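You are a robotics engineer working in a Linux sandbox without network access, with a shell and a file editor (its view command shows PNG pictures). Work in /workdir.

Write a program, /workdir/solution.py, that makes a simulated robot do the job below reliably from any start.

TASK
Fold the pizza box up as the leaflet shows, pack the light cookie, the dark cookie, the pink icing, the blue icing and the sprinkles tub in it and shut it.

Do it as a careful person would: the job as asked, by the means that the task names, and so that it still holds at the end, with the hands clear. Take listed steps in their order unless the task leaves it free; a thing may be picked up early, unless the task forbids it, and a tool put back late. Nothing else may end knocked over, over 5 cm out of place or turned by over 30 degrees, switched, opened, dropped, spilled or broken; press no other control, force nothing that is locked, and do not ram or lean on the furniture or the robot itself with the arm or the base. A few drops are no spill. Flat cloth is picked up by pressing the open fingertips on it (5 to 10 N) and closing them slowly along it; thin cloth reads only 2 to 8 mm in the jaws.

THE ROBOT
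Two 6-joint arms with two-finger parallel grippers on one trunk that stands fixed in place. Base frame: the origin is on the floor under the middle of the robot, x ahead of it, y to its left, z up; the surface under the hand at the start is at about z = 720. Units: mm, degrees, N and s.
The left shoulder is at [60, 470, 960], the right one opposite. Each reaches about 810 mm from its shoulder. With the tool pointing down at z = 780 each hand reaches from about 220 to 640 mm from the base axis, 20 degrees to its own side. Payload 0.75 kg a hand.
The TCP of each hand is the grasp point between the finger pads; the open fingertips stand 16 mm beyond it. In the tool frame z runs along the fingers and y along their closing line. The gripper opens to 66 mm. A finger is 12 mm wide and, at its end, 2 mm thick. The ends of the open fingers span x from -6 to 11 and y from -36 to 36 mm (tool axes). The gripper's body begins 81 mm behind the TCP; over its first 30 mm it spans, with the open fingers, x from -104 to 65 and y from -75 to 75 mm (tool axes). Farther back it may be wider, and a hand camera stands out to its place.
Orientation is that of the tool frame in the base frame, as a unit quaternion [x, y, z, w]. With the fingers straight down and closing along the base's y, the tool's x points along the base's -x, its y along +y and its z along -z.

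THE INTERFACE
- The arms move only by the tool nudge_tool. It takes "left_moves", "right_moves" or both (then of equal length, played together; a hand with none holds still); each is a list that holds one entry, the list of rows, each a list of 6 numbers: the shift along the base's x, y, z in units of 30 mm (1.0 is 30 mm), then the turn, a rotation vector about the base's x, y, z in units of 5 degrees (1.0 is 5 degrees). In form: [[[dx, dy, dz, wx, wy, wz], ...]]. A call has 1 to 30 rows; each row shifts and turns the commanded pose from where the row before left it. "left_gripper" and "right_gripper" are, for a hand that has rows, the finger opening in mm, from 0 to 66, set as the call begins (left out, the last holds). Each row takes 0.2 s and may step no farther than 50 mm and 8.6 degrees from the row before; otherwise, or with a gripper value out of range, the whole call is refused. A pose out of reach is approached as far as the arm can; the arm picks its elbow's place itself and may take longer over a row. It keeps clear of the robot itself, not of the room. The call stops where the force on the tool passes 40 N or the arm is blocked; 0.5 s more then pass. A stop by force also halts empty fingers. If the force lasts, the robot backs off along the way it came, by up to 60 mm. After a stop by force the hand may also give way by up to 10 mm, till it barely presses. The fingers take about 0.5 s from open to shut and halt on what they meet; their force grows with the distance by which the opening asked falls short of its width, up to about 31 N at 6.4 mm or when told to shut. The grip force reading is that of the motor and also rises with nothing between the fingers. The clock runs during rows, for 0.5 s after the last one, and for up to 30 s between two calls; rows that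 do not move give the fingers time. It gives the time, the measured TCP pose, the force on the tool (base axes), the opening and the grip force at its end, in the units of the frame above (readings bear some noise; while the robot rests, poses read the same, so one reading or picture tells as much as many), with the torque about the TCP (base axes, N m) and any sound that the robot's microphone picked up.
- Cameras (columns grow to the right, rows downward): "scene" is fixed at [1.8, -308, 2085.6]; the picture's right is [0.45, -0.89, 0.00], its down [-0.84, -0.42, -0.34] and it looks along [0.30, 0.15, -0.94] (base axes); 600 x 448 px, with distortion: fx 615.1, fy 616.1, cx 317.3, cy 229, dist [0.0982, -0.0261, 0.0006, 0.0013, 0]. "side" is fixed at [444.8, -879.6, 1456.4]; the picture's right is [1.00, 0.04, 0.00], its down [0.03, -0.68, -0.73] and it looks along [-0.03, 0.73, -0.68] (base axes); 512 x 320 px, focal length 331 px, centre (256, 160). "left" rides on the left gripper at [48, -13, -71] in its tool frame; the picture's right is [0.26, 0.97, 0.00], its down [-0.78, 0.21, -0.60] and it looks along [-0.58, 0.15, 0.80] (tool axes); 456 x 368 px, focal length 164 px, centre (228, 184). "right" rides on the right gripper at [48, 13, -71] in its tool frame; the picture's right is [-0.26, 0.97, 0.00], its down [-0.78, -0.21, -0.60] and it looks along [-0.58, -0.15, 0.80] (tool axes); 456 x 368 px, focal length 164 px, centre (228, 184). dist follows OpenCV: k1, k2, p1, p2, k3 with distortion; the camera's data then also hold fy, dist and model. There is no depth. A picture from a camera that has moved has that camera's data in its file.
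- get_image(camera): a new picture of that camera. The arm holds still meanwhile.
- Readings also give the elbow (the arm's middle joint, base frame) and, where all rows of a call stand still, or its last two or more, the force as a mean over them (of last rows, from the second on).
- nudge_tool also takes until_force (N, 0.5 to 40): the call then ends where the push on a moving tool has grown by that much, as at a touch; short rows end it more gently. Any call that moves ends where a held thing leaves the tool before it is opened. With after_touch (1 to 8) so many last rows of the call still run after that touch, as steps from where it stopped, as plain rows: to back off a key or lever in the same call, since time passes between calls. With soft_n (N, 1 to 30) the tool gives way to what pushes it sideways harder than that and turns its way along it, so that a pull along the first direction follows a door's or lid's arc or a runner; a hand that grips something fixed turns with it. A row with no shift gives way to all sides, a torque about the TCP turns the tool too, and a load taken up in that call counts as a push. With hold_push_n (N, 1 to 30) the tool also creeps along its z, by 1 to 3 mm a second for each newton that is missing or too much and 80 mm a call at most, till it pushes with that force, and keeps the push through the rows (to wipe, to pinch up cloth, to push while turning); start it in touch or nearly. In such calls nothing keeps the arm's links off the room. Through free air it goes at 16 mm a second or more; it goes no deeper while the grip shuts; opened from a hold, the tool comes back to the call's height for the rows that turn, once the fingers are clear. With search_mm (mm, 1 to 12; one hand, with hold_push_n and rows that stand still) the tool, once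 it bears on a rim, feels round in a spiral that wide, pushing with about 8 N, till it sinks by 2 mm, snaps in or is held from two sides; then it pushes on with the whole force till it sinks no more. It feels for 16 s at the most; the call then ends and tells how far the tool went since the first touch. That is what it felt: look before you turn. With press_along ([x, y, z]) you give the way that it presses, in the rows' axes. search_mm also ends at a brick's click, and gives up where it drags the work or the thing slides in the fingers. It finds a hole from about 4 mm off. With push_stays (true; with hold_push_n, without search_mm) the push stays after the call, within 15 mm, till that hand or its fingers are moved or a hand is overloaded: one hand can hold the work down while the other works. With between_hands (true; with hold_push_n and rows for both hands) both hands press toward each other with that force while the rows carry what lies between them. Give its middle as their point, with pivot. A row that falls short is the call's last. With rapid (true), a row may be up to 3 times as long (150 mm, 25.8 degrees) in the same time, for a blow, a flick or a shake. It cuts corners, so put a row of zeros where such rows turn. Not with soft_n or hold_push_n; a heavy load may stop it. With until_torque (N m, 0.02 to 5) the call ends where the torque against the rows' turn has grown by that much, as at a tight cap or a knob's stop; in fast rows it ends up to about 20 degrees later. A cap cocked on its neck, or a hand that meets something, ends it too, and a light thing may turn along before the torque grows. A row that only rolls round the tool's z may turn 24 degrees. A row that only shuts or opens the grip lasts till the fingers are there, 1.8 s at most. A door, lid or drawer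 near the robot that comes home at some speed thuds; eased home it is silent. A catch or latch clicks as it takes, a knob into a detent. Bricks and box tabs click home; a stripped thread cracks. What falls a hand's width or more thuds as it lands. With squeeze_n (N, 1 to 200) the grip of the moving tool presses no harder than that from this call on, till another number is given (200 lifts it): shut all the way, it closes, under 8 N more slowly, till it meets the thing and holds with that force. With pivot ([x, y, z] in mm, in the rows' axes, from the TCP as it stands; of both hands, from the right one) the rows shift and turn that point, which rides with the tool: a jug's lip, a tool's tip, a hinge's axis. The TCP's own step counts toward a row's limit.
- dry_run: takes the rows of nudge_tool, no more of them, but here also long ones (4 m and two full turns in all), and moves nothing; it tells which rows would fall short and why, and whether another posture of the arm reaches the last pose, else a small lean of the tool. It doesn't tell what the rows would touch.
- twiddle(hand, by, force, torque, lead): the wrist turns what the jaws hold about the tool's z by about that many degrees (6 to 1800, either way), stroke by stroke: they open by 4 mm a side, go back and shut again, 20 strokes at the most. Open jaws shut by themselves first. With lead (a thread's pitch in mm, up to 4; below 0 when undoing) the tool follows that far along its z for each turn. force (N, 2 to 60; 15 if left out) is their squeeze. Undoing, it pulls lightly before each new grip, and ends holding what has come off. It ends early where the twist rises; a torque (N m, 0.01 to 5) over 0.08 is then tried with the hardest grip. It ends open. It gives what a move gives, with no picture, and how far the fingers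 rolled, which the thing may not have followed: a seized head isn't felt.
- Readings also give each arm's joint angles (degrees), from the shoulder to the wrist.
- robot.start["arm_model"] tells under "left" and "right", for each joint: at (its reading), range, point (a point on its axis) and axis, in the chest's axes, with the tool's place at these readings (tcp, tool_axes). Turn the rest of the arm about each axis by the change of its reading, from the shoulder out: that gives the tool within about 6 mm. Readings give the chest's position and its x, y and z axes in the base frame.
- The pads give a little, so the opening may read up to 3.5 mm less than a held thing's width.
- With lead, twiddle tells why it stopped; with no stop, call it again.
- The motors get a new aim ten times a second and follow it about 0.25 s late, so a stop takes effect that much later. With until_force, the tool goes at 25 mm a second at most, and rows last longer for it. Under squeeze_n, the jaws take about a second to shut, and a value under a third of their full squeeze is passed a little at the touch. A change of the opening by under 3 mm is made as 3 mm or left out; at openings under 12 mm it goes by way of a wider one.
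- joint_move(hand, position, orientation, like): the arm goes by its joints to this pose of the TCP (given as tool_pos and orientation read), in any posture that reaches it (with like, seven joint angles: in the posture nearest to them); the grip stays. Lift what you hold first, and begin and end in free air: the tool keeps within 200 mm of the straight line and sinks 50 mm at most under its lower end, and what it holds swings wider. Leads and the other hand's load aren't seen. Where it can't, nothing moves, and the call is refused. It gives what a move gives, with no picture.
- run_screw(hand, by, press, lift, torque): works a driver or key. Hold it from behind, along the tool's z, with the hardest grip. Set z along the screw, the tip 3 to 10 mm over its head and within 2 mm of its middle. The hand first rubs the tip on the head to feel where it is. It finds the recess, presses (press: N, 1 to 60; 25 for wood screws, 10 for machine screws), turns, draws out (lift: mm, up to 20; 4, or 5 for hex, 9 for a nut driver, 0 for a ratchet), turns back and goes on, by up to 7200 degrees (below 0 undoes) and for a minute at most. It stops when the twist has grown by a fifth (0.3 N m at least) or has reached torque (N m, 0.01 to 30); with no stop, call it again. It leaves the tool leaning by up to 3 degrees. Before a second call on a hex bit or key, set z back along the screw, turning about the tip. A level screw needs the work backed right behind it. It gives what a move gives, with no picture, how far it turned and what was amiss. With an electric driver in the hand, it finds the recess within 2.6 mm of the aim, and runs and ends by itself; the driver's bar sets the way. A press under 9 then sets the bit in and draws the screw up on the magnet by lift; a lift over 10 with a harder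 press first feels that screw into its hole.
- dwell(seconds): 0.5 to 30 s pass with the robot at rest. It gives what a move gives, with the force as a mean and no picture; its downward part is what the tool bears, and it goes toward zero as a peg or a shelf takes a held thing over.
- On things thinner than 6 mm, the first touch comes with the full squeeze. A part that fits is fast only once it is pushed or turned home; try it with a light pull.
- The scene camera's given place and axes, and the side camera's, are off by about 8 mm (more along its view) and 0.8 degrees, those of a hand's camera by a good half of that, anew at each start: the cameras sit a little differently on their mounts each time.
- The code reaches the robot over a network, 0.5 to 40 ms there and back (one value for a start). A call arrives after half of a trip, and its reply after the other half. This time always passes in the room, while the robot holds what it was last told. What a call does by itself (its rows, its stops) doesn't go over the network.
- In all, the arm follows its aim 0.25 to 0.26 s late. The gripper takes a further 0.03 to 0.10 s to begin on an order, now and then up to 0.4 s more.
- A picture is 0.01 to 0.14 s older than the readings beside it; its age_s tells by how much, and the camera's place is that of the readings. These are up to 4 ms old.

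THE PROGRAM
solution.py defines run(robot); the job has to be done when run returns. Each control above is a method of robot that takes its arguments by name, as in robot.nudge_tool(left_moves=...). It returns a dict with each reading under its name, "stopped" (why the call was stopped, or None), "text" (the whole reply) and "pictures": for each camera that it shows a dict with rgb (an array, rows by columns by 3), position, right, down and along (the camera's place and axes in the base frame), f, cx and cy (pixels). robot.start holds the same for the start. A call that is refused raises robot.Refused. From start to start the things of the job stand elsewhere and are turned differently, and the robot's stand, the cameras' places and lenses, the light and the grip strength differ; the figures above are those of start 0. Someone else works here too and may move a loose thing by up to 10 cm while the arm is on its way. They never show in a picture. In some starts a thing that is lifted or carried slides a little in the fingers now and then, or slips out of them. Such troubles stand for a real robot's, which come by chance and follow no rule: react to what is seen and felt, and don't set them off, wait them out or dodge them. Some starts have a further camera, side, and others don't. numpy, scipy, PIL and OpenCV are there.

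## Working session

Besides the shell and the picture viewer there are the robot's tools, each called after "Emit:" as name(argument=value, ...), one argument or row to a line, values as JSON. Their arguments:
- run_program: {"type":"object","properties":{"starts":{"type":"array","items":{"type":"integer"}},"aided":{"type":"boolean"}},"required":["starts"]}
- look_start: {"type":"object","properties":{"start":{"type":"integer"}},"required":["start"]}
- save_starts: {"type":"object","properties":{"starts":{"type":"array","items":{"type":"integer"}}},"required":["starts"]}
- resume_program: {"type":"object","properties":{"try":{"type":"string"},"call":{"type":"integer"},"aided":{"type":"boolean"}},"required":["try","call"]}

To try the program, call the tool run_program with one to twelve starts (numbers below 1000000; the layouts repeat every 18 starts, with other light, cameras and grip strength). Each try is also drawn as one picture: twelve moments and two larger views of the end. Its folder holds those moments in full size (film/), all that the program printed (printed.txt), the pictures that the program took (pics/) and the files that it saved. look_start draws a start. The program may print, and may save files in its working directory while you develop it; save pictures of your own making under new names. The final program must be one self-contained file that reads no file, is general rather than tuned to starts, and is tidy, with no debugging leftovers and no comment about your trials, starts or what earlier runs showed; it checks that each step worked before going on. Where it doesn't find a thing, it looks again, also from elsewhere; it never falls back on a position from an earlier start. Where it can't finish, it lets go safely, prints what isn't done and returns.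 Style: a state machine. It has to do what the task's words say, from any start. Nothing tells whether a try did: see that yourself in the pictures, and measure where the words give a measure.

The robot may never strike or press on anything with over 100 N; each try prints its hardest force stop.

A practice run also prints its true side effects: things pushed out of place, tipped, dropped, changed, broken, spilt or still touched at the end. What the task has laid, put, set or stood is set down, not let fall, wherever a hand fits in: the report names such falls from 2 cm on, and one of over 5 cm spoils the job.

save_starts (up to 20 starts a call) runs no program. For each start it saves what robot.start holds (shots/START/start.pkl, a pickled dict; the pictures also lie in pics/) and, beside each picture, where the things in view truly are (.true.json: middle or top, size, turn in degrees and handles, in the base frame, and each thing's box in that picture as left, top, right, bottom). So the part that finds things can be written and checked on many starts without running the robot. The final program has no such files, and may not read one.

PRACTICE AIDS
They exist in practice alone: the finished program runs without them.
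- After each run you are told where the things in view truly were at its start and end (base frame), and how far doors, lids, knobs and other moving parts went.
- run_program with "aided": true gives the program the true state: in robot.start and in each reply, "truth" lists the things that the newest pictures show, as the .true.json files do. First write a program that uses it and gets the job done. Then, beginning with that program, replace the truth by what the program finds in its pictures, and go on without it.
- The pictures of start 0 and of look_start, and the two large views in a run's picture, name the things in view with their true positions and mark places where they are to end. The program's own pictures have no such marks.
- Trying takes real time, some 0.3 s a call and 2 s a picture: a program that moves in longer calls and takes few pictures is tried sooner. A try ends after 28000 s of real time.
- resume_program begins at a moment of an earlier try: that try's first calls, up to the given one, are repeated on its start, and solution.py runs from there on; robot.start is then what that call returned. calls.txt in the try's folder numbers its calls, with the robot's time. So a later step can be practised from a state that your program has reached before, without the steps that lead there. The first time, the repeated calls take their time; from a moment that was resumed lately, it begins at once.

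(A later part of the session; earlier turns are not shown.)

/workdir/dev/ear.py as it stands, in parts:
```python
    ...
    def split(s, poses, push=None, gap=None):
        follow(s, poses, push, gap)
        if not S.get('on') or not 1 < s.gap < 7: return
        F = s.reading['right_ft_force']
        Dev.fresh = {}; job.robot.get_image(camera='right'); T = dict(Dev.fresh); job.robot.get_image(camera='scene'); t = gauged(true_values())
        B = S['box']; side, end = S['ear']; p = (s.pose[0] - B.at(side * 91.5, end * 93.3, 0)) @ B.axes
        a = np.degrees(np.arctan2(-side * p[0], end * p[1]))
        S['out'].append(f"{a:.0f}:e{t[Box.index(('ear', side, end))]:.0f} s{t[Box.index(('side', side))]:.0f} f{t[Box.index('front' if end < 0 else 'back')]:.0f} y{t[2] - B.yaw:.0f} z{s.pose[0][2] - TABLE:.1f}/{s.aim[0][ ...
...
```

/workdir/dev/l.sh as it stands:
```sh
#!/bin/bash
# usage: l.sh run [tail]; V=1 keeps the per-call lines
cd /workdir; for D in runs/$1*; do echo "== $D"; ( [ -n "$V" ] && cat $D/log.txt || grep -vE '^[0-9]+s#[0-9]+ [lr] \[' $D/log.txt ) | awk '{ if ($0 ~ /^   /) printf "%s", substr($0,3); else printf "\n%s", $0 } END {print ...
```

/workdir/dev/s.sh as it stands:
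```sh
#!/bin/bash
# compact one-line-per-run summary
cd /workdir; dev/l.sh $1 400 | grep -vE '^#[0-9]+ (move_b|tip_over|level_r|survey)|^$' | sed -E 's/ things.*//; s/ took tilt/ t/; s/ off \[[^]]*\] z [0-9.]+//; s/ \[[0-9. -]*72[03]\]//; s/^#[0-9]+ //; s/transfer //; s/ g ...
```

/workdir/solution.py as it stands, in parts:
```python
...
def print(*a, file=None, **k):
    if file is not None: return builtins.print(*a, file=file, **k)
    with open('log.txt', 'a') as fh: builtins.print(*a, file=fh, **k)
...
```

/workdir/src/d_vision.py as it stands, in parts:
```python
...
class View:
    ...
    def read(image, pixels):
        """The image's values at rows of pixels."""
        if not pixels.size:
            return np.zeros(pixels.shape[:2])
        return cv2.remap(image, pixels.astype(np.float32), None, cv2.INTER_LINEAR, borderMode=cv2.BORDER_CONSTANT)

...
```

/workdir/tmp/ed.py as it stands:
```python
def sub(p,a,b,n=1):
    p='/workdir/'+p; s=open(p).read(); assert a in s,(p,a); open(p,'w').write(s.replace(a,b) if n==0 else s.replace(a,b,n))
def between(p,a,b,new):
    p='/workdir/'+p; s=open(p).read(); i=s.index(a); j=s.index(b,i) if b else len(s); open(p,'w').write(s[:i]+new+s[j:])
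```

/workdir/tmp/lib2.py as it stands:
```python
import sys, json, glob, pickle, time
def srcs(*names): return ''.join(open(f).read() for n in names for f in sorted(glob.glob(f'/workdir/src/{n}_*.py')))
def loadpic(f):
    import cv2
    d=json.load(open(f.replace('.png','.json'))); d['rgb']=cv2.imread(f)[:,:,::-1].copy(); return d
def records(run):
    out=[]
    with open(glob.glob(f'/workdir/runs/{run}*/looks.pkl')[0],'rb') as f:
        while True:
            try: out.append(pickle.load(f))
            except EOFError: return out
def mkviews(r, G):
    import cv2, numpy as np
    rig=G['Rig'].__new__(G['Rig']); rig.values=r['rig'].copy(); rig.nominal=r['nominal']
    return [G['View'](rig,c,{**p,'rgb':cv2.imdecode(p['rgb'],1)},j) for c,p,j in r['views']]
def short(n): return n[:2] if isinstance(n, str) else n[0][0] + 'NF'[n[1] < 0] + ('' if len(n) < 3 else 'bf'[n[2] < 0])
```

```bash
cd /workdir && dev/s.sh 087 | cut -c1-1500 | sed -E 's/ (ba|li|fl|in|ri|fr)=[0-9-]+\([-+][0-3]\)//g' | head -8
```

```text
== runs/087_start17;lift_side 1 m[11 -5 5] sN=50(+1) eNf=-0(-2);stand_side 1 m[-9 -1 0] sN=78(+1) eNf=-0(-0) eNb=0(+1);stand_side 1 m[0 2 0] sN=84(+0) eNf=-1(+0) eNb=-1(+1);lift_side -1 m[-19 11 -3] sF=25(+1) eFf=-1(-3);stand_side 1 m[4 0 0] sN=87(+0) eNf=-8(+1) eNb=-8(+2);lift_side -1 m[0 -1 0] sF=44(-1) eFf=0(-2);stand_side -1 m[12 -4 1] sF=79(-0) eFf=-0(-0) eFb=0(-2);stand_side -1 m[0 1 0] sF=86(-0) eFf=-8(+0) eFb=-8(+0);fold_ear 1 -1 m[1 -1 -1] sN=87(+1) eNf=91(-0);fold_ear -1 -1 m[4 3 0] sF=86(-1) eFf=90(+2);fold_ear 1 1 m[-5 1 2] sN=87(+7) eNb=90(+2);fold_ear -1 1 m[3 0 -1] sN=87(+7) sF=87(+0) eFb=91(+3);raise_front m[3 0 0] sN=87(+7);roll_front m[5 -7 0] sN=87(+7);lock_front;STOP 1 slip;STOP 1 slip;heard: click, click m[1 1 1] in=99(+4) eNf=90(-2) eFf=90(+10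);fold_wing -1 m[3 4 0] fl=-2(-5) wF=88(-1);fold_wing 1 m[-1 6 0] in=91(+5) fl=1(-5) wN=92(-0);fold_flap m[0 2 0] in=91(+5);left light t 35 g53.2 m[-4 -2 1] in=91(+5);right light t 26 g53.2 m[1 0 0] in=91(+5);left dark t 14 g52.1 m[-4 1 2] in=91(+5);left pink t 35 g65.9;packing: the pink has been mm[1 0 0] in=91(+5) eNb=82(+8);left pink t 35 g41.0 m[0 1 0] in=91(+5) eNb=82(+8);left blue t 26 g65.9;packing: the blue has been mm[1 0 0] in=91(+4) eNb=82(+7);left blue t 26 g65.9;packing: the blue has been mm[0 0 0] in=91(+4) eNb=82(+7);left blue t 26 g65.9;packing: the blue has been mm[1 -1 0] ri=88(-4) eNb=82(+
== runs/087_start20;lift_side 1;sides: the fingers missed the ear m[1 -4 -3] sN=0(-5) eNf=-0(+0);lift_side 1 m[4 -5 2] sN=53(-1) eNf=1(-0);stand_side 1 m[-8 1 0] sN=77(-0) eNf=0(-0) eNb=0(+1);stand_side 1 m[0 0 -1] sN=86(-1) eNf=-8(+0) eNb=-9(+2);lift_side -1 m[-21 2 -3] sF=47(+2) eFf=-0(-2);stand_side -1 m[7 -4 0] sF=78(-0) eFf=-0(+1) eFb=0(-1);stand_side -1 m[1 1 0] sF=86(-1) eFf=-7(+1) eFb=-7(-0);fold_ear 1 -1 m[-1 1 0] sN=87(-1) eNf=91(+0);fold_ear -1 -1 m[10 0 3] sF=86(-0) eFf=89(+2);fold_ear 1 1 m[-2 5 3] sN=87(-1) eNb=89(+2);fold_ear -1 1 m[6 8 -5] sF=86(+0) eFb=89(+2);raise_front m[1 -1 -1];roll_front m[5 -6 -1];lock_front;STOP 1 slip;heard: click, click m[3 2 0] ri=80(+5) in=99(-11) sN=90(-5) eNf=90(-5) eFf=90(+9);fold_wing -1 m[6 3 0] ri=80(+4) fl=-0(-8) sN=91(-5) wF=88(+0);fold_wing 1 m[-5 0 1] ri=81(+4) fl=1(-6) wN=90(-2);fold_flap m[0 -3 1] ri=81(+4);right light t 26 g51.8 m[-1 -1 0] ri=81(+4);right dark t 14 g52.8 m[0 -1 0] ri=81(+4);right pink t 35 g41.2 m[-1 -1 0] ri=81(+4);right blue t 26 g41.2 m[-1 -1 0] ri=81(+4);left sprinkles [325 20 724] t 14 g41.2 m[-1 -1 0] ri=81(+4);right sprinkles t 0 g40.9 m[1 4 1] ri=81(+4);shut_lid m[0 -2 0] fl=86(-23) m[0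 -1 0] ri=82(+4) ba=87(-12) li=94(+13) fl=86(-22);shut_lid;lid: the card has been moved;lid: the right hand finds no way to reach the work m[2 -38 0] ri=82(+5) ba=87(-12) li=94(+11);shut_lid m[1 -11 0] ri=82(+5) li
== runs/087_start21;lift_side 1 m[6 -6 2] sN=48(-1) eNf=1(-0);stand_side 1 m[-8 -1 0] sN=78(-0) eNf=0(+0) eNb=0(+1);stand_side 1 m[0 -1 -1] sN=86(-0) eNf=-7(+1) eNb=-8(+1);lift_side -1 m[-30 -2 0] sF=23(+0) eFf=-1(-2);lift_side -1 m[-19 -8 -1] sF=75(+1) eFf=1(-0);stand_side -1 m[2 -1 0] sF=86(-0) eFf=-9(+1) eFb=-9(-0);fold_ear 1 -1 m[-1 -1 -1] sN=86(+0) eNf=91(+1);fold_ear -1 -1 m[6 -1 2] sF=87(-0) eFf=89(+2);fold_ear 1 1 m[-1 3 2] sN=87(+0) eNb=90(+2);fold_ear -1 1 m[2 1 -1] sF=87(+0) eFb=92(+3);raise_front m[-1 -1 -1] fr=50(+4);roll_front m[3 -6 0] ri=57(-5);lock_front;heard: click, click m[3 1 0] eNf=90(-8) eFf=90(-8);fold_wing -1 m[3 4 0] fl=1(-7) wF=90(-2);fold_wing 1 m[-1 -5 1] fl=0(-4) wN=90(-1);fold_flap m[-1 -1 -1];left light t 26 g51.8;STOP 6 (left hand): the held thing left the tool; the commanded pose is now the ;packing: the left hand has lost its hold m[-1 -1 0];left light t 26 g51.6 m[-1 -1 0];right light t 0 g50.2 m[-1 -1 0];left dark t 14 g52.1 m[-1 -1 0];right dark t 0 g51.8 m[-2 -1 0];right pink t 26 g41.3 m[3 -2 2];left blue t 0 g41.0 m[-2 -1 0];right blue t 0 g40.8 m[-2 -1 0];right sprinkles t 35 g41.3 m[5 0 -1];shut_lid m[-1 -2 0] m[0 -2 0] fl=90(-34) m[0 3 90] fr=89(+4) ba=90(+8) li=90(-8) fl=90(-9) m[-3 5 91] fr=89(+5) ba=90(+8) li=90(-7) fl=;Not done: lid;end lid cpu 238;
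== runs/087_start22;lift_side 1 m[4 -16 -7] sN=74(-0) eNf=-1(+0);stand_side 1 m[-2 3 0] sN=86(+0) eNf=-7(+0) eNb=-7(+2);lift_side -1 m[-14 5 -4] sF=22(+0) eFf=-1(-2);lift_side -1;sides: the fingers missed the ear m[-1 0 0] sF=30(+2) eFf=-1(-2);lift_side -1 m[-13 -6 0] sF=75(+0) eFf=1(+2);stand_side -1 m[2 -2 0] sF=86(-0) eFf=-8(+2) eFb=-8(+1);fold_ear 1 -1 m[0 0 -1] sN=86(+0) eNf=90(+0);fold_ear -1 -1 m[4 1 1] sF=86(-0) eFf=90(+0);fold_ear 1 1 m[-3 5 3] sN=86(+1) eNb=90(+1);fold_ear -1 1 m[2 3 -1] sF=87(+0) eFb=90(+2);raise_front m[0 -1 0] fr=49(+4);roll_front m[5 -4 0];lock_front;heard: click, click m[6 2 -1] eNf=90(-6) eFf=90(-6);fold_wing -1 m[4 1 -1] ri=80(+4) fl=-2(-7) wF=89(-1);fold_wing 1 m[3 -4 0] wN=90(-1);fold_flap m[1 -1 0];right light t 26 g51.8 m[0 -1 0];right dark t 14 g53.8 m[0 -1 0];right pink t 35 g41.3 m[0 -1 0];right blue t 26 g41.3 m[0 0 0];left sprinkles t 14 g38.4 m[0 0 0];right sprinkles t 0 g41.3 m[4 0 -1];shut_lid m[2 -1 0] fl=87(-19) m[1 0 0] ba=88(+9) li=93(-9) fl=87(-24) m[0 8 0] ba=88(+9) li=93(-9) fl=87(-25) m[0 8 0] ba=88(+9) li=93(-9) fl=87(-25) m[0 8 0] ba=88(;Not done: lid;end lid cpu 219;
== runs/087_start24;lift_side 1 m[11 -9 1] sN=76(+0) eNf=1(+0);stand_side 1 m[1 1 0] sN=86(+1) eNf=-8(+2) eNb=-9(+11);lift_side -1 m[3 -14 0] eNb=-9(+11) sF=77(-2) eFf=1(+1);stand_side -1 m[3 0 0] eNb=-9(+11) sF=86(-1) eFf=-8(+2) eFb=-8(-2);fold_ear 1 -1 m[-1 -4 -2] sN=87(+1) eNf=90(-0) eNb=-9(+11);fold_ear -1 -1 m[3 0 1] eNb=-9(+11) sF=86(-1) eFf=90(-1);fold_ear 1 1 m[-5 3 3] sN=87(+1) eNb=89(+1);fold_ear -1 1 m[4 4 -2] sF=87(-1) eFb=90(+3);raise_front m[0 -2 -1];roll_front m[4 -7 0] ri=57(-8) in=17(+9);lock_front;STOP 1 slip;heard: click, click m[0 1 0] ri=80(+4) eNf=90(+8) eFf=90(+8);fold_wing -1 m[3 3 0] fl=-1(-5) wF=89(-3);fold_wing 1 m[-2 2 0] wN=90(-0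);fold_flap m[-3 4 -1];left light t 35 g52.4 m[0 -1 0];right light t 0 g52.7 m[0 -1 0];left dark t 26 g52.0 m[0 -1 1];right dark t 0 g52.0 m[0 -1 1];right pink t 35 g40.5 m[0 -1 0];right blue t 35 g41.1 m[0 -1 0];right sprinkles t 26 g41.1 m[6 0 -1];shut_lid m[1 0 -1] fl=87(-24) m[0 -1 0] ba=87(+10) li=93(-10) fl=87(-24) m[0 7 0] ba=87(+9) li=93(-9) fl=87(-24) m[-1 6 0] ba=87(+9) li=93(-9) fl=87(-24) m[-1 6 0] b;Not done: lid;end lid cpu 212;
== runs/087_start25;lift_side 1 m[8 -3 1] sN=73(-1) eNf=1(+1);stand_side 1 m[-3 0 -1] sN=86(-0) eNf=-9(+2) eNb=-9(+1);lift_side -1 m[23 -2 5] sF=48(+1) eFf=-0(-1);stand_side -1 m[7 -4 0] sF=78(-1) eFf=-0(+1) eFb=0(-1);stand_side -1 m[2 1 0] sF=86(-1) eFf=-7(+2) eFb=-7(+0);fold_ear 1 -1 m[1 -3 -2] sN=86(+1) eNf=91(-1);fold_ear -1 -1 m[10 -5 4] sF=86(-1) eFf=88(-0);fold_ear 1 1 m[-5 5 4] sN=86(+0) eNb=89(+1);fold_ear -1 1 m[0 0 -1] sF=86(-1) eFb=91(+1) wF=0(+4);raise_front m[0 -1 -1] wF=0(+5);roll_front m[7 -23 0] ri=57(-19) in=23(+22) wF=0(+5);lock_front;heard: click, click m[8 2 0] in=99(+10) eNf=90(-12) eFf=90(-7) wF=0(+5);fold_wing -1 m[17 9 -4] fl=-7(-4) wF=87(-2);fold_wing 1 m[-2 -1 0] wN=90(+0);fold_flap m[0 0 0];right light t 26 g50.6 m[0 -1 0];right dark t 14 g52.2 m[0 -1 0];right pink t 35 g41.0 m[0 -1 1];right blue t 26 g41.0 m[0 -1 1];left sprinkles [340 20 724] t 14 g40.0 m[0 -1 1];right sprinkles t 0 g40.6 m[4 1 0];shut_lid m[5 7 0] fl=87(+13) m[0 -1 0] fl=87(-31) m[1 -2 0] fl=87(-31) m[1 -2 0] fl=87(-31) m[1 -2 0] ba=;Not done: lid;end lid cpu 216;
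== runs/087_start26;lift_side 1;sides: the fingers missed the ear m[4 -4 -1] sN=0(-4) eNf=0(-1);lift_side 1 m[9 -7 4] sN=49(-1) eNf=-1(-1);stand_side 1 m[-7 0 0] sN=78(-0) eNf=-1(-0) eNb=0(+1);stand_side 1 m[0 -1 0] sN=86(-0) eNf=-8(+1) eNb=-8(+1);lift_side -1 m[-12 -19 6] sF=75(-1) eFf=1(+0);stand_side -1 m[3 -1 1] sF=86(-0) eFf=-7(+1) eFb=-7(-0);fold_ear 1 -1 m[1 -2 -1] sN=87(+0) eNf=90(+6);fold_ear -1 -1 m[3 -1 1] eNf=90(+7) sF=86(-0) eFf=90(+2);fold_ear 1 1 m[-4 3 3] sN=87(-0) eNf=90(+7) eNb=89(+1);fold_ear -1 1 m[3 3 -1] eNf=90(+7) sF=86(+0) eFb=90(+3);raise_front m[0 -2 0] eNf=90(+7);roll_front m[4 -7 0] in=16(+4) eNf=89(+8);lock_front;STOP 1 slip;heard: click, click m[0 -1 0] in=99(+8) eNf=90(-5) eFf=90(-5);fold_wing -1 m[4 2 0] fl=-2(-7) wF=88(-1);fold_wing 1 m[-5 -1 0] fl=2(-5) wN=90(-0);fold_flap m[1 -4 1];left light t 26 g51.8 m[-7 -1 1];left dark t 0 g53.4 m[0 -2 0];left pink t 35 g41.6 m[0 -1 0];left blue t 26 g41.6 m[0 -1 0];left sprinkles t 14 g41.6 m[0 -1 0];shut_lid m[2 -3 0] m[0 -1 0] ba=88(+14) li=93(-13) fl=87(-28) m[1 10 90] ba=88(+9) li=93(-17) fl=87(-14);STOP 5 (right hand): the force on the tool passed its limit at 44 N (the reading;lid: the right hand was stopped m[3 17 90] ba=88(+10) li=94(-14) fl=86(-4) m[-3 7 90] ba=88(+10) li=94(-8) fl=86(-16) m[-1 6 90] ba=88(+10) li=94(-9) fl=86(-15) m[0 6 90] ba=88(+9) li=94(-13;Not done: lid;end lid cpu 229;
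```

```bash
cd /workdir/tmp && python3 -c "
from ed import *
sub('src/h_states.py',\"if self.box['back'] < 78 or self.box['lid'] < 78:\",\"if self.box['back'] + self.box['lid'] < 165:\")"; cd ..; cat src/f_folding.py
```

```text
# ---------------------------------------------------------------------------------------- folding
# A crease keeps about two thirds of an angle at which it has been held, so each is bent well past its aim.

SET_TIME = 8
HALF_UP = 43        # from this angle on, a side wall can be taken by its faces
FLIPS = (1, -1)
LOCKED = {'front': 90, 'ridge': 84, 'inner': 96, ('ear', NEAR, FRONT): 90, ('ear', FAR, FRONT): 90}
SPRUNG = [{'front': 52, 'ridge': 45, 'inner': 65, ('ear', NEAR, FRONT): 88, ('ear', FAR, FRONT): 88},
          {'front': 52, 'ridge': 57, 'inner': 25}]


def styles(*tilts):
    return [(tilt, flip) for tilt in tilts for flip in FLIPS]


def kept(angle):
    """Where a crease comes to rest after it was held at this angle."""
    return .645 * (angle - 12)


class Folder(Bench):
    """The right hand's work on the card. Each action starts from what was last seen."""

    def __init__(self, robot):
        super().__init__(robot)
        self.firm, self.tabs, self.level = set(), 0, False

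    def moved(self, pose, place, share=1):
        """Where a pose that is fixed to the card goes as the card is carried to a place (x, y, yaw)."""
        shift = share * (place - self.box.values[:3])
        R = turn(shift[2] * Z)
        return self.box.middle + shift * (1, 1, 0) + R @ (pose[0] - self.box.middle), R @ pose[1]

    def carry(self, place):
        shift = place - self.box.values[:3]
        count = int(max(np.hypot(*shift[:2]) / 15, abs(shift[2]) / 3)) + 2
        self.right.follow([self.moved(self.right.aim, place, (k + 1) / count) for k in range(count)])
        self.box = self.box.placed(*place)

    def move_blank(self, place):
        """Slides the flat blank under the open fingertips, by the end that is farther from where it belongs."""
        def plan(y, heading, lean):
            pose = self.box.at(0, y, 2), turn(heading * Z) @ turn(lean * Y) @ DOWN
            return [shifted(pose, 50 * Z), pose, self.moved(pose, place, .5), shifted(self.moved(pose, place), 50 * Z)]

        arm, goal = self.right, self.box.placed(*place)
        ends = sorted((y for y in (-80, 0, 120, 240) if self.box.at(0, y, 0)[0] > 290),
                      key=lambda y: -np.linalg.norm(goal.at(0, y, 0) - self.box.at(0, y, 0)))
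        _, (above, on, *_) = arm.easiest(plan, [(y, heading, lean) for y in ends[:1] or [-120]
                                                for lean in (0, -20) for heading in (0, 45, -45)])
        self.approach(arm, above, 66)
        arm.line(on, step=15)
        arm.bear(-15 * Z)
        self.carry(place)
        arm.shift(50 * Z, push=0 * Z)

    def move_box(self, place):
        """Slides the box by a side wall."""
        def plan(along, lean, side, *style):
            crease = self.box.crease(('side', side), along)
            pose = crease.hand(crease.at(1, 20), lean, *style)
            return [drawn_back(pose, 60), pose, drawn_back(self.moved(pose, place), 60), self.moved(pose, place)]

        arm = self.right
        walls = [side for side in (FAR, NEAR) if self.box['side', side] > 70]
        grips = [(along, lean, side, *style) for along, lean in ((0, 0), (-55, 0), (0, 14), (-55, 14))
                 for style in styles(0, 15, -15) for side in walls]
        _, (above, grip, out, _) = arm.easiest(plan, grips, lambda poses: min(map(self.body_room, poses[:2])) > 0, enough=8)
        self.approach(arm, above, 30)
        arm.line(grip)
        self.take_card()
        self.carry(place)
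        arm.grip(30)
        arm.line(out)

    def move_card(self, place):
        with suppress(Unreachable):
            return self.move_box(place)
        if self.box['front'] > 80:
            raise Unreachable('the right hand finds no wall to slide the box by')
        self.move_blank(place)

    def take_card(self):
        """Shuts the right hand on the faces of the card."""
        self.right.grip(0, rows=3)
        if not 1 < self.right.gap < 7:
            raise Trouble('the fingers missed the card')

    def pinch_ear(self, crease, style, angle):
        """Grips an ear across its width: the push is eased until one fingertip slides over the card and catches its edge."""
        arm, cos = self.right, cos_sin(angle)[0]
        widest = 43 * cos + angle / 10

        def pose(up, lean):
            return crease.hand(crease.at(23.5 * cos, up), lean, *style)

        arm.line(pose(7, -2), push=0 * Z)
        arm.settle()
        arm.line(pose(0, -2), push=-6 * Z)
        arm.grip(42 * cos - 8, rows=2, squeeze=12)
        for push in np.arange(4.5, -4, -1.5):
            if arm.gap > widest:
                arm.follow([arm.aim] * 3, push=-push * Z)
        if not (39.5 * cos if angle < 30 else 1) < arm.gap < widest + 3:
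            raise Trouble('the fingers missed the ear')
        arm.line(pose(-1.5, 0), push=-7 * Z)
        arm.grip(0, rows=3, squeeze=200 if angle < 30 else 12)

    def lift_side(self, side):
        """Levers a side wall half-way up by its front ear, stroke by stroke."""
        arm, crease, angle = self.right, self.box.crease(('side', side), -118), max(self.box['side', side], 0)

        def plan(*style):
            stroke = [crease.hand(crease.at(23, -1, lean), lean, *style) for lean in range(1, 47, 3)]
            return [crease.hand(crease.at(22, 55), -2, *style), drawn_back(stroke[-1], 25)] + stroke

        style, (above, off, *stroke) = arm.easiest(plan, styles(10, -10))
        self.approach(arm, above, 60)
        self.expect({('side', side): 48, ('ear', side, FRONT): 0}, {('side', side): 75}, {('side', side): 22})
        while angle < HALF_UP:
            self.pinch_ear(crease, style, angle)
            arm.follow(stroke, push=-2 * Z)
            arm.hold(SET_TIME)
            angle = kept(46 + np.degrees(np.arccos(min(arm.gap / 41.6, 1))) * (angle > 5))
            arm.grip(47)
            arm.line(off, push=0 * Z)
            arm.line(above, gap=60)

    def stand_side(self, side):
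        """Takes a side wall by its middle and bends it inward: low down at first; once it stands, by its top and hard."""
        arm, crease, angle = self.right, self.box.crease(('side', side)), self.box['side', side]
        stands = angle > 65
        radius, top, push, gap = (34, 56, 9, 30) if stands else (21, 42, 3, 60)
        tip = crease.at(radius, 0, angle) if stands else crease.at(max(12, WALL * cos_sin(angle)[0] - 22), 14)
        aside = ((tip - crease.at(0, radius, -12)) @ crease.out) * crease.out

        def plan(*style):
            around = crease.hand(tip, -12, *style)
            return [shifted(around, 55 * Z), around] + [crease.hand(crease.at(0, radius, lean) + aside, lean, *style)
                                                        for lean in np.linspace(-12, top, 14)]

        _, (above, around, *bend) = arm.easiest(plan, styles(0, 12, -12, 22, -22))
        self.approach(arm, above, gap)
        self.expect(*({('side', side): rest, ('ear', side, FRONT): ears, ('ear', side, BACK): ears}
                      for rest, ears in (((87, -10), (83, 0)) if stands else ((75, 0), (angle, 0)))))
        arm.line(around)
        arm.grip(30)
        arm.line(shifted(bend[0], 5 * Z * (not stands)), gap=0)
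        self.take_card()
        arm.follow(bend[1:], push=-push * Z)
        arm.hold(SET_TIME + 2)
        if stands:
            self.firm.add(side)
        arm.follow(bend[:1:-1], push=0 * Z)
        arm.grip(30, rows=3)
        arm.shift(60 * Z)

    def fold_ear(self, side, end):
        """Turns an ear in. The hand lifts that end of the box a little, so that the far end bears on the table and stays put."""
        arm, name = self.right, ('ear', side, end)
        crease = Crease(self.box.at(side * HALF_WIDTH, end * 93.3, 26), end * self.box.axes[:, 1], -side * self.box.axes[:, 0])
        start, top = self.box[name] if self.box[name] > 15 else min(self.box[name], -8), 153

        def pose(angle, flip, raised=1):
            lean = (np.interp(angle, (0, 15, 60), (0, .03, .05)) * crease.ray(angle)
                    + np.interp(angle, (15, 45), (0, .08)) * crease.out)
            return (crease.at(44, 0, angle) + raised * (2 if angle < 14 else 5) * Z,
                    tool_axes(flip * crease.ray(angle + 90), raised * lean - Z))

        def sweep(first, last, flip):
            return [pose(angle, flip) for angle in np.linspace(first, last, int(abs(last - first) / 6) + 2)]

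        (flip,), (grip, *bend) = arm.easiest(lambda flip: [pose(start, flip, 0)] + sweep(start, top, flip), [(1,), (-1,)])
        self.approach(arm, shifted(grip, 55 * Z), 30)
        arm.line(grip)
        self.take_card()
        self.expect({('side', side): self.box['side', side], name: kept(top)})
        for k in range(0, len(bend), 7):
            arm.follow(bend[k:k + 7])
            if abs(self.strayed()[2]) > 16:
                raise Trouble('the box turns with its ear')
        arm.hold(SET_TIME)
        arm.follow(sweep(top, kept(top) + 6, flip))
        arm.grip(30)
        arm.shift(60 * Z)

    def tip_over(self, end):
        """Starts the front or back crease by tipping the box over it, held by an ear."""
        arm, name = self.right, 'back' if end == BACK else 'front'

        def plan(side, *style):
            crease = self.box.crease(name, side * 60)
            return [crease.hand(crease.at(-3.2, 19, lean), lean, *style) for lean in np.linspace(0, -50, 14)]

        arm_styles = [(side, *style) for side in (NEAR, FAR) for style in styles(0, 12, -12)]
        _, poses = arm.easiest(plan, arm_styles)
        self.approach(arm, shifted(poses[0], 60 * Z), 30)
        arm.line(poses[0])
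        self.take_card()
        self.expect({name: 20 if end == BACK else 25})
        arm.press(-9 * Z)
        arm.follow(poses)
        arm.hold(SET_TIME)
        arm.follow(poses[::-1])
        arm.grip(20)
        arm.shift(70 * Z, push=0 * Z)

    def raise_front(self):
        """Slides the fingers along the half-raised front flap and stands it up."""
        arm, crease = self.right, self.box.crease('front')

        def plan(*style):
            grip = crease.hand(crease.at(29, 19), -55, *style)
            outside = shifted(grip, 75 * (crease.ray(self.box['front'] + 2) - (grip[1][:, 2] @ crease.axis) * crease.axis))
            bend = [crease.hand(crease.at(0, 33, lean), lean, *style) for lean in np.linspace(-55, 0, 14)]
            return [drawn_back(bend[4], 80), outside, grip] + bend

        _, (away, outside, grip, *bend) = arm.easiest(plan, styles(0, 12, -12, 22, -22, 30, -30))
        self.approach(arm, outside, 40)
        arm.line(grip)
        self.take_card()
        self.expect({'front': 51})
        arm.follow(bend, push=-3 * Z)
        arm.hold(SET_TIME)
        arm.follow(bend[:3:-1], push=0 * Z)
        arm.grip(20)
        arm.line(away)

    def inner_wall(self, front, ridge, inner, out, off=0):
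        """A point of the inner front wall with the creases at these angles, and off its outer face."""
        crease = self.box.with_angles({'front': front, 'ridge': ridge}).crease('inner')
        return crease.at(out, -off, inner)

    def roll_front(self):
        """Bends the front flap's upper half over into the box."""
        arm, crease = self.right, self.box.crease('front')
        start = vec(self.box['front'], self.box['ridge'], self.box['inner'])

        def held(share, *style):
            angles = start + (vec(90, 32.5, 32.5) - start) * share
            return crease.hand(self.inner_wall(*angles, 32) - 15 * share * crease.out, angles.sum() - 90, *style)

        def bent(fold, lean, gap, tilt, flip):
            tip, R = crease.hand(self.inner_wall(90, fold / 2, fold / 2, 32, 1.5) - 15 * crease.out, lean, tilt, flip)
            return tip - flip * R[:, 1] * gap / 2, R

        def plan(*style):
            poses = [held(share, *style) for share in np.linspace(0, 1, 28)]
            return [drawn_back(poses[0], 45)] + poses

        style, (outside, *bend) = arm.easiest(plan, styles(0, 12, -12, 22, -22, 30, -30))
        self.approach(arm, outside, 34)
        arm.line(bend[0])
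        self.take_card()
        self.expect({'front': 52, 'ridge': 58, 'inner': 18})
        arm.follow(bend[1:7], push=-9 * Z)
        arm.follow(bend[7:])
        for fold, lean, gap in ((75, 60, 10), (88, 55, 17), (100, 48, 24), (112, 40, 30), (125, 30, 30), (138, 22, 30),
                                (150, 15, 30)):
            arm.line(bent(fold, lean, gap, *style), swing=3, push=-6 * Z, gap=gap)
        arm.hold(SET_TIME)
        arm.follow([bent(fold, 15, 30, *style) for fold in np.linspace(150, 90, 7)], push=0 * Z)
        arm.shift(50 * Z)

    def astride(self, angles, out, lean, gap, tilt, flip):
        """The pose with one fingertip on the inner front wall and the other outside the box."""
        tip, R = self.box.crease('front').hand(self.inner_wall(*angles, out, HALF_THICKNESS), lean, tilt, flip)
        return tip + flip * R[:, 1] * gap / 2, R

    def lock_front(self):
        """Stands the front wall up by its rolled top and squeezes the inner wall down against it."""
        arm, crease = self.right, self.box.crease('front')
        start = vec(self.box['front'], self.box['ridge'], self.box['inner'])

        def plan(*style):
            return [self.astride(start + (vec(90, 95, 15) - start) * k, 35, 15 * k - 20, 64, *style)
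                    for k in np.linspace(0, 1, 16)]

        style, poses = arm.easiest(plan, styles(0, 12, -12))
        self.approach(arm, shifted(poses[0], 45 * Z + 8 * crease.out), 64)
        self.expect(*SPRUNG)
        arm.line(poses[0])
        arm.follow(poses[1:6], push=-5 * Z)
        arm.follow(poses[6:])
        arm.clicks, held_up = 0, 0.
        for inner in (20, 29, 38, 46, 54, 62, 70, 78, 78, 78, 78):
            gap = (crease.origin - self.inner_wall(90, 92, inner, 38, HALF_THICKNESS)) @ crease.out + HALF_THICKNESS
            pose = self.astride((90, 92, inner), 38, 0, gap, *style)
            with suppress(Slipped):
                arm.line(shifted(pose, held_up * Z), push=-4 * Z, gap=gap)
            held_up = max(0, arm.pose[0][2] - pose[0][2] - 5)
            if inner == 78 and not held_up:
                break
        self.rock_tabs()

    def seat_tabs(self):
        """Takes the front wall again when it stands with only one tab home."""
        arm, crease = self.right, self.box.crease('front')
        _, (above, around) = arm.easiest(lambda *style: [crease.hand(crease.at(-3.3, z), 0, *style) for z in (75, 13)],
                                         styles(0, 12, -12))
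        self.approach(arm, above, 44)
        self.expect(LOCKED, *SPRUNG)
        arm.line(around)
        arm.clicks = 0
        self.rock_tabs()

    def work_down(self, tip, R):
        """Squeezes and rocks an inner wall that an ear holds up until it gives, then slides down along it."""
        arm, crease = self.right, self.box.crease('front')
        for lean in (0, 6, 12, 16, 8, 16, 8, 16, 8, 16):
            with suppress(Slipped):
                arm.line((tip, turn(lean * crease.axis) @ R), swing=3, push=-10 * Z, gap=0)
            if arm.gap < 11:
                break
        if 5 < arm.gap < 11:
            arm.line((tip, R), push=0 * Z)
            arm.grip(14)
            arm.line((crease.at(-3.3, 11), R), step=6)

    def rock_tabs(self):
        """Shuts the fingers on the doubled front wall and rocks it until both tabs have clicked."""
        arm, crease = self.right, self.box.crease('front')

        def middle():
            return arm.pose[0] + ((crease.origin - arm.pose[0]) @ crease.out - 3.3) * crease.out

        R = arm.pose[1]
        if arm.pose[0][2] > TABLE + 28:
            self.work_down(middle(), R)
        tip = middle()
        for rise in (1, 3, 5, 8):
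            with suppress(Slipped):
                arm.line((tip + rise * Z, R), push=0 * Z, gap=0)
            arm.grip(0)
            if arm.gap < 11:
                break
        tip = arm.pose[0]
        for lean in (3, 6, 9, 12, 15, 6, -4, 6, 12, 18):
            if self.tabs + arm.clicks < 2 and arm.gap > 5:
                arm.line((tip, turn(lean * crease.axis) @ R), swing=3, push=-5 * Z)
        self.tabs += arm.clicks
        if self.tabs:
            self.expect(LOCKED, *SPRUNG * (self.tabs < 2))
        arm.grip(40)
        arm.line((tip + 55 * Z, R), push=0 * Z)

    def level_ridge(self):
        """Presses the front wall's ridge down level."""
        arm, crease = self.right, self.box.crease('front')
        _, (above, on) = arm.easiest(lambda *style: [crease.hand(crease.at(-3, z), 0, *style) for z in (85, 50)], styles(0))
        self.approach(arm, above, 0)
        arm.line(on, step=12)
        arm.press(-16 * Z)
        arm.line(above, push=0 * Z)
        self.box, self.level = self.box.with_angles(LOCKED), True
        self.expect({})

    def fold_wing(self, side):
        """Lifts the lid by the front end of a wing and twists that wing over, while the left hand holds the box."""
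        arm, name, slope = self.right, ('wing', side), self.box.slope
        start, top, level, steep = self.box[name], 160, max(slope, 27), 55

        def pose(slope, angle, slant, flip, back=0):
            box = self.box.sloped(slope)
            crease, along = box.crease(name, 292), box.crease('flap').out
            cos, sin = cos_sin(slant)
            return (crease.at(32, 0, angle) + back * along,
                    tool_axes(flip * crease.ray(angle + 90), -cos * along - sin * crease.ray(angle)))

        def plan(*style):
            lifted = pose(level, start, *style)
            return ([pose(level, kept(top), *style, 60), (pose(slope, start, *style, 55)[0], lifted[1]),
                     (pose(slope, start, *style)[0], lifted[1]), lifted]
                    + [pose(angle, start, *style) for angle in np.linspace(level, steep, 7)]
                    + [pose(steep, angle, *style) for angle in np.linspace(start, top, 25)])

        style, (away, outside, around, lifted, *bend) = arm.easiest(plan, styles(30, 34, 38))
        self.pin()
        self.approach(arm, outside, 34)
        arm.line(around)
        arm.line(lifted if start < 45 else around, gap=8)
        self.take_card()
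        self.expect({'back': 17, 'lid': -2, 'flap': -10, name: 90}, {'back': 27})
        arm.follow(bend[:7], push=-4 * self.box.sloped(steep).crease('flap').out)
        arm.follow(bend[7:])
        arm.hold(SET_TIME + 2)
        arm.follow([pose(steep + (level - steep) * k, top + (kept(top) - top) * k, *style) for k in np.linspace(0, 1, 12)], push=0 * Z)
        arm.grip(30)
        arm.line(away)
        self.unpin()

    def fold_flap(self):
        """Bends the lid's flap only so far that it stays springy, for its spring holds the lid shut."""
        arm, top = self.right, 118
        first = vec(self.box['back'], self.box['lid'], max(self.box['flap'], 0) + 4)
        bent, last = vec(min(self.box.slope, 20) - 4, 0, top), vec(*first[:2], kept(top))

        def pose(angles, flip):
            crease = self.box.with_angles(dict(zip(('back', 'lid'), angles))).crease('flap')
            return crease.hand(crease.at(24, 0, angles[2]), angles[2] - 90, 0, flip)

        def plan(flip):
            bend = [pose(angles, flip) for angles in np.linspace(first, bent, 20)]
            return [drawn_back(pose(last, flip), 60), drawn_back(bend[0], 50)] + bend

        (flip,), (away, outside, *bend) = arm.easiest(plan, [(1,), (-1,)])
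        self.pin()
        self.approach(arm, outside, 50)
        arm.line(bend[0])
        self.take_card()
        self.expect({'back': first[0], 'lid': first[1], 'flap': 68})
        arm.follow(bend[1:])
        arm.hold(SET_TIME + 2)
        arm.follow([pose(angles, flip) for angles in np.linspace(bent, last, 14)])
        arm.grip(36)
        arm.line(away)
        self.unpin()
```

```bash
cd /workdir && cat src/*.py > solution.py && python3 - <<'EOF'
import ast,re,collections
s=open('solution.py').read(); t=ast.parse(s)
words=collections.Counter(re.findall(r'[A-Za-z_]\w*',s))
defs=set()
for n in ast.walk(t):
    if isinstance(n,(ast.FunctionDef,ast.ClassDef)): defs.add(n.name)
    if isinstance(n,ast.Name) and isinstance(n.ctx,ast.Store): defs.add(n.id)
    if isinstance(n,ast.Attribute) and isinstance(n.ctx,ast.Store): defs.add(n.attr)
    if isinstance(n,ast.arg): defs.add(n.arg)
print('once:',[d for d in defs if words[d]<2]); L=s.split('\n'); print(len(L),'lines, longest',max(map(len,L)), sum(len(l)>130 for l in L))
EOF
cd tmp; python3 dry.py | cut -c1-900; python3 dry.py mc 1 | grep -v "done.*{}" | cut -c1-200; cd ..; sed -n '/^class Edges/,$p' src/d_vision.py | tail -n +28; sed -n '1,/^class View/p' src/d_vision.py
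```

```text
once: ['__getitem__']
1894 lines, longest 135 1
15 -106 lift_s[1] m8 z17 x510; move_b[405, -331] m26 z71 x558; stand_[1] m17 z20 x517; stand_[1] m12 z-0 x555; lift_s[-1] m5 z17 x650; stand_[-1] m17 z25 x619; stand_[-1] m19 z-2 x616; move_b[412, -385] m29 z90 x596; fold_e[1, -1] m15 z94 x478; fold_e[-1, -1] m24 z95 x585; fold_e[1, 1] m15 z94 x499; fold_e[-1, 1] m28 z95 x615; tip_ov[-1] m19 z9 x469; raise_[] m13 z1 x504; roll_f[] m23 z28 x547; lock_f[] m25 z81 x531; level_[] m31 z99 x529; tip_ov[1] m21 z7 x523; move_b[365, -231] m29 z90 x596; fold_w[-1] m10 z17 x553; move_b[405, -227] m21 z90 x588; fold_w[1] m12 z12 x534; move_b[402, -223] m21 z90 x588; fold_f[] m5 z17 x590; packR t14 m11 z55 x529; packR t0 m16 z70 x529; packR t26 m11 z37 x556; packR t14 m16 z55 x529; packR t26 m9 z37 x563; shut_l[] m9 z-8 x549; press_[] m31 z99 x523; -> done 464 {('stand_side', 'U', '1'): 1, ('move_box', 'U', '[ 405. -331.  16'): 1, ('fold_flap', 'U', 
0 70 -> done 471 {('move_box', 'U', '[ 405. -325.  16'): 1}
1 82 -> done 479 {('move_box', 'U', '[ 405. -325.  16'): 1, ('fold_flap', 'U', ''): 1}
2 -35 -> done 471 {('move_box', 'U', '[ 405. -325.  16'): 1}
3 8 -> done 513 {('move_box', 'U', '[ 405. -325.  16'): 1}
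4 1 -> done 471 {('move_box', 'U', '[ 405. -325.  16'): 1}
5 -41 -> done 513 {('move_box', 'U', '[ 405. -325.  16'): 1}
6 -58 -> done 501 {('move_box', 'U', '[ 405. -325.  16'): 1}
7 -30 -> done 471 {('move_box', 'U', '[ 405. -325.  16'): 1}
8 71 -> done 471 {('move_box', 'U', '[ 405. -325.  16'): 1}
9 20 -> done 485 {('move_box', 'U', '[ 405. -325.  16'): 1}
10 49 -> done 471 {('move_box', 'U', '[ 405. -325.  16'): 1}
11 -30 -> done 471 {('move_box', 'U', '[ 405. -325.  16'): 1}
12 -2 -> done 513 {('move_box', 'U', '[ 405. -325.  16'): 1}
13 125 -> done 479 {('move_box', 'U', '[ 405. -325.  16'): 1, ('fold_flap', 'U', ''): 1}
14 -57 -> done 471 {('move_box', 'U', '[ 405. -325.  16'): 1}
15 -106 -> done 464 {('stand_side', 'U', '1'): 1, ('move_box', 'U', '[ 405. -331.  16'): 1, ('fold_flap', 'U', ''): 1}
16 12 -> done 471 {('move_box', 'U', '[ 405. -325.  16'): 1}
17 44 -> done 499 {('move_box', 'U', '[ 405. -325.  16'): 1}
0 70 -> done 471 {('move_box', 'U', '[ 405. -325.  16'): 1}
1 82 -> done 471 {('move_box', 'U', '[ 405. -325.  16'): 1}
2 -35 -> done 471 {('move_box', 'U', '[ 405. -325.  16'): 1}
3 8 -> done 521 {('move_box', 'U', '[ 405. -325.  16'): 1, ('fold_flap', 'U', ''): 1}
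4 1 -> done 471 {('move_box', 'U', '[ 405. -325.  16'): 1}
5 -41 -> done 513 {('move_box', 'U', '[ 405. -325.  16'): 1}
6 -58 -> done 501 {('move_box', 'U', '[ 405. -325.  16'): 1}
7 -30 -> done 493 {('move_box', 'U', '[ 405. -325.  16'): 1, ('fold_flap', 'U', ''): 1}
8 71 -> done 479 {('move_box', 'U', '[ 405. -325.  16'): 1, ('fold_flap', 'U', ''): 1}
9 20 -> done 507 {('move_box', 'U', '[ 405. -325.  16'): 1, ('fold_flap', 'U', ''): 1}
10 49 -> done 495 {('move_box', 'U', '[ 405. -325.  16'): 1, ('fold_wing', 'U', '-1'): 3}
11 -30 -> done 471 {('move_box', 'U', '[ 405. -325.  16'): 1}
12 -2 -> done 513 {('move_box', 'U', '[ 405. -325.  16'): 1}
13 125 -> done 479 {('move_box', 'U', '[ 405. -325.  16'): 1, ('fold_flap', 'U', ''): 1}
14 -57 -> done 471 {('move_box', 'U', '[ 405. -325.  16'): 1}
15 -106 -> done 464 {('stand_side', 'U', '1'): 1, ('move_box', 'U', '[ 405. -331.  16'): 1, ('fold_flap', 'U', ''): 1}
16 12 -> done 471 {('move_box', 'U', '[ 405. -325.  16'): 1}
17 44 -> done 471 {('move_box', 'U', '[ 405. -325.  16'): 1}
        self.pixel, self.normal, self.width = pixel[keep], normal[keep], width[keep]
        self.bright = (~fold & (strip | (seen_face[:, 2] > .8)))[keep]

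    def response(self, offsets):
        """How plainly each edge shows at these distances across it."""
        half = self.width[:, None] / 2

        def level(shift):
            return self.view.read(self.view.level, self.pixel[:, None] + self.normal[:, None] * (offsets + shift)[..., None])

        inside, outside = level(-half - 1), level(half + 1)
        step = inside - level(-half + 1)
        step = np.where(self.bright[:, None], step, abs(step))
        line = np.minimum(inside, outside) - level(0 * half)
        return np.where(half > .25, np.maximum(.6 * step, 1.5 * line), step)

    def support(self):
        """How much the picture speaks for these edges, less what chance would give."""
        return self.weight @ (self.view.strength(self.response(vec(-.6, 0, .6)).max(1)) - .4)

    def match(self, reach):
        """For each edge: its miss in pixels, a weight, and how its pixel moves with a twist of the card."""
        offsets = np.arange(-reach - .5, reach + .6, .5)
        response = self.response(offsets)
        liking = np.sqrt(np.maximum(response, 0)) * self.view.strength(response) * np.exp(-.5 * (offsets / reach) ** 2)
        liking[:, 1:-1] *= (response[:, 1:-1] >= response[:, :-2]) & (response[:, 1:-1] >= response[:, 2:])
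        best = liking[:, 1:-1].argmax(1) + 1
        before, peak, after = (response[np.arange(len(best)), best + k] for k in (-1, 0, 1))
        miss = offsets[best] + .25 * np.clip((after - before) / np.maximum(2 * peak - before - after, 1e-6), -1, 1)
        weight = self.weight * self.view.strength(peak) * (liking[np.arange(len(best)), best] > 0)
        pull = np.einsum('kni,ni->nk', self.view.project(self.point + np.eye(3)[:, None]) - self.pixel, self.normal)
        return miss, weight, np.c_[pull, np.cross(self.point, pull)]

    def search(self, maps, pixels):
        """The coarse support for each of many placings, given as the pixels where the edges would be."""
        direction = np.round(np.degrees(np.arctan2(self.normal[:, 1], self.normal[:, 0])) / 22.5).astype(int) % 8
        cell = np.clip(np.round(pixels), 0, vec(*maps.shape[:0:-1]) - 1).astype(int)
        return maps[direction, cell[..., 1], cell[..., 0]] @ self.weight


def grid(*axes):
    return np.stack(np.meshgrid(*axes), -1).reshape(-1, len(axes))


def locate(box, view, reach, swing):
    """The card as it is folded, at the place within reach (mm) and swing (degrees) where the view shows it."""
    for spread, step in ((3, 9), (1, 3)):
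        maps = view.edge_maps(spread)
        shifts = grid(*[np.arange(-reach, reach + 1, step)] * 2, [0])
        found = []
        for yaw in box.yaw + np.arange(-swing, swing + .1, step / 4):
            edges = Edges(box.placed(*box.values[:2], yaw), view, slice(0, None, 3), masked=False)
            score = edges.search(maps, view.project(edges.point + shifts[:, None]))
            found.append((score.max(), *(box.middle + shifts[score.argmax()])[:2], yaw))
        box, reach, swing = box.placed(*max(found)[1:]), 15, 4.5
    return box


def fit(box, views, reaches, doubt=0., rig_doubt=0., slack_doubt=None, guess=None):
    """Fits the card's values, the rig and each view's slack to the edges, each as far as its doubt allows."""
    rig, size = views[0].rig, len(box.values)
    guess = box.values if guess is None else guess
    slack = [STEADY * (view.camera in SHOULDER) if slack_doubt is None else slack_doubt for view in views]
    scale = np.r_[doubt + np.zeros(size), rig_doubt + np.zeros(len(rig.values)), np.ravel(slack)]
    first = size + len(rig.values)
    for reach in reaches:
        rows, misses, weights = [], [], []
        for k, view in enumerate(views):
            edges = Edges(box, view)
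            miss, weight, pull = edges.match(reach)
            row = np.zeros((len(miss), len(scale)))
            row[:, :size] = pull @ box.twists().T * BLANK.carries[np.r_[0, 0, :size - 2]].T[edges.part]
            row[:, size:first] = -pull @ view.twists.T
            row[:, first + 6 * k:first + 6 * k + 6] = -pull @ np.transpose(freedoms(view.R, view.eye))
            rows.append(row * scale), misses.append(miss), weights.append(weight)
        J, miss, weight = map(np.concatenate, (rows, misses, weights))
        state = np.r_[box.values - guess, rig.values, np.ravel([view.slack for view in views])]
        state = state / np.where(scale > 0, scale, np.inf)
        step, stiffness = np.zeros(len(scale)), np.ones(len(scale))
        for spread in np.geomspace(reach / 2, max(reach / 6, .5), 5):
            trust = weight / (1 + ((miss - J @ step) / spread) ** 2) / (2 * spread) ** 2
            step = np.linalg.solve(J.T @ (J * trust[:, None]) + np.diag(stiffness), J.T @ (trust * miss) - stiffness * state)
            strain = ((state + step)[first:].reshape(-1, 6) ** 2).mean(1)
            stiffness[first:] = np.repeat(1 / (1 + strain / 4), 6)
        step *= scale
        box = Box(box.values + step[:size])
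        rig.values += step[size:first]
        for view, change in zip(views, step[first:].reshape(-1, 6)):
            view.slack += change
            view.place()
    return box


def agreement(box, views):
    """The share of the card's visible edges that the views bear out."""
    edges = [Edges(box, view) for view in views]
    return .4 + sum(e.support() for e in edges) / max(sum(e.weight.sum() for e in edges), 20)


def find_blank(view):
    """The flat blank in a view of the scene."""
    box = locate(Box.flat(400, -250, 180), view, 200, 60)
    box = fit(box, [view], (3, 2), np.r_[9, 9, 3, np.zeros(len(box.values) - 3)])
    if agreement(box, [view]) < .5:
        raise Trouble('the blank is not to be seen')
    return box


def register(box, view):
    """Gives a hand camera's view the slack that brings the card's edges onto those in its picture."""
    edges, maps = Edges(box, view, slice(0, None, 2), masked=False), view.edge_maps(3)
    swings = grid(np.arange(-13, 13.1, 1.3), np.arange(-13, 13.1, 1.3), np.arange(-8, 8.1, 2))
    turned = view.R @ Rotation.from_rotvec(np.radians(-swings)).as_matrix() @ view.R.T
    found = []
    for closer in np.arange(-30, 31, 10):
        shift = closer * unit(edges.point.mean(0) - view.eye)
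        score = edges.search(maps, view.project(view.eye + (edges.point - view.eye - shift) @ turned.transpose(0, 2, 1)))
        found.append((score.max(), *(shift @ view.R), *swings[score.argmax()]))
    view.slack += max(found)[1:]
    view.place()
    fit(box, [view], (8, 6, 4, 3, 2, 2), slack_doubt=vec(30, 30, 30, 6, 6, 6))


def calibrate(box, views):
    """Fits the rig to many views of the flat blank; gives the blank and the views that agree."""
    for view in views:
        if view.camera in SHOULDER:
            register(box, view)
    sure = [view for view in views if agreement(box, [view]) > .6]
    doubt = np.r_[50, 50, 5, np.zeros(len(box.values) - 3)]
    box = fit(box, sure or views, (3, 3, 3, 2), doubt, Rig.DOUBT)
    for view in views:
        view.slack[:] = 0
        view.place()
    box = fit(box, views, (5, 3, 2, 1.5), doubt, Rig.DOUBT)
    return box, [view for view in views if agreement(box, [view]) > .6]


def support(box, views, chosen=slice(None)):
    return sum(Edges(box, view, chosen).support() for view in views)


def scan(box, views, names, expected, trust):
    """The card with a chain of creases at the angles that the views show; it takes evidence to leave the expected."""
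    def score(box, chosen=slice(None)):
        surprise = sum(abs(box[name] - expected[name]) for name in names)
        return support(box, views, chosen) - min(surprise / 4, trust) - 99 * (not box.can_rest)

    carried = BLANK.carries[BLANK.names.index(names[0])][BLANK.part]
    ranges = [np.arange(0, 86, 21) if name == 'ridge' else np.arange(-18 if name in EARS + ['flap'] else -3, 115, 2 + len(names))
              for name in names]
    boxes = [box.with_angles(dict(zip(names, angles))) for angles in grid(*ranges)]
    boxes = sorted((box for box in boxes if box.can_rest), key=lambda box: -score(box, carried))
    return max([box, *boxes[:4 * len(names) ** 2]], key=score)


def track(expected, views, names=(), trust=99):
    """The card as the views show it, of which the first is the scene's. The named creases may be anywhere."""
    doubt = np.r_[30, 30, 10, np.full(len(BLANK.names) - 1, .7 * bool(names))]
    doubt[[Box.index(name) for name in names]] = 8
    for reach, swing in ((126, 36), (216, 90)):
        boxes = [fit(box, views, (5, 3, 2), doubt * (doubt > 8)) for box in (expected, locate(expected, views[0], reach, swing))]
        box = max(boxes, key=lambda box: support(box, views))
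        for chain in CHAINS:
            if set(chain) <= set(names):
                box = scan(box, views, chain, expected, trust)
        for _ in range(2):
            for name in names:
                box = scan(box, views, [name], expected, trust)
            box = fit(box, views, (3, 2, 1.5), doubt)
        if agreement(box, views) > .6:
            break
    return box
# ---------------------------------------------------------------------------------------- seeing the card

STEADY = vec(.5, .5, .5, .12, .12, .12)     # how far a hand camera strays from its calibration


class Rig:
    """The arms' faults and the errors of the cameras' mounts (a shift and a turn each), as one vector."""
    FAULT = {'left': slice(0, 12), 'right': slice(12, 24)}
    MOUNT = {'left': slice(24, 30), 'right': slice(30, 36), 'scene': slice(36, 42), 'side': slice(42, 48)}
    DOUBT = vec(*(2, 2, 2, 4, 2.5, 3.5, 5, 5, 3, .4, .4, 0) * 2, *(6, 6, 8, .5, .5, .5) * 2, *(8, 8, 15, .8, .8, .8) * 2)

    def __init__(self, start):
        self.values, self.nominal = np.zeros(len(self.DOUBT)), {}
        for camera, picture in start['pictures'].items():
            eye = vec(*picture['position'])
            R = Rotation.from_matrix(np.c_[picture['right'], picture['down'], picture['along']]).as_matrix()
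            if camera in SHOULDER:
                tool = Rotation.from_quat(start[camera + '_orientation']).as_matrix()
                eye, R = (eye - start[camera + '_tool_pos']) @ tool - TIP, tool.T @ R
            self.nominal[camera] = eye, R

    def camera_pose(self, camera, joints):
        """The camera's place and axes, and how it moves with each of the values."""
        eye, R = self.nominal[camera]
        twists = np.zeros((len(self.values), 6))
        if camera in SHOULDER:
            (tip, tool), points, axes = links(camera, joints, self.values[self.FAULT[camera]])
            eye, R = tip + tool @ eye, tool @ R
            twists[self.FAULT[camera]] = [*map(spin, axes, points), *freedoms(np.eye(3), points[0])]
        error = self.values[self.MOUNT[camera]]
        eye, R = eye + R @ error[:3], R @ turn(error[3:])
        twists[self.MOUNT[camera]] = freedoms(R, eye)
        return eye, R, twists


class View:
```

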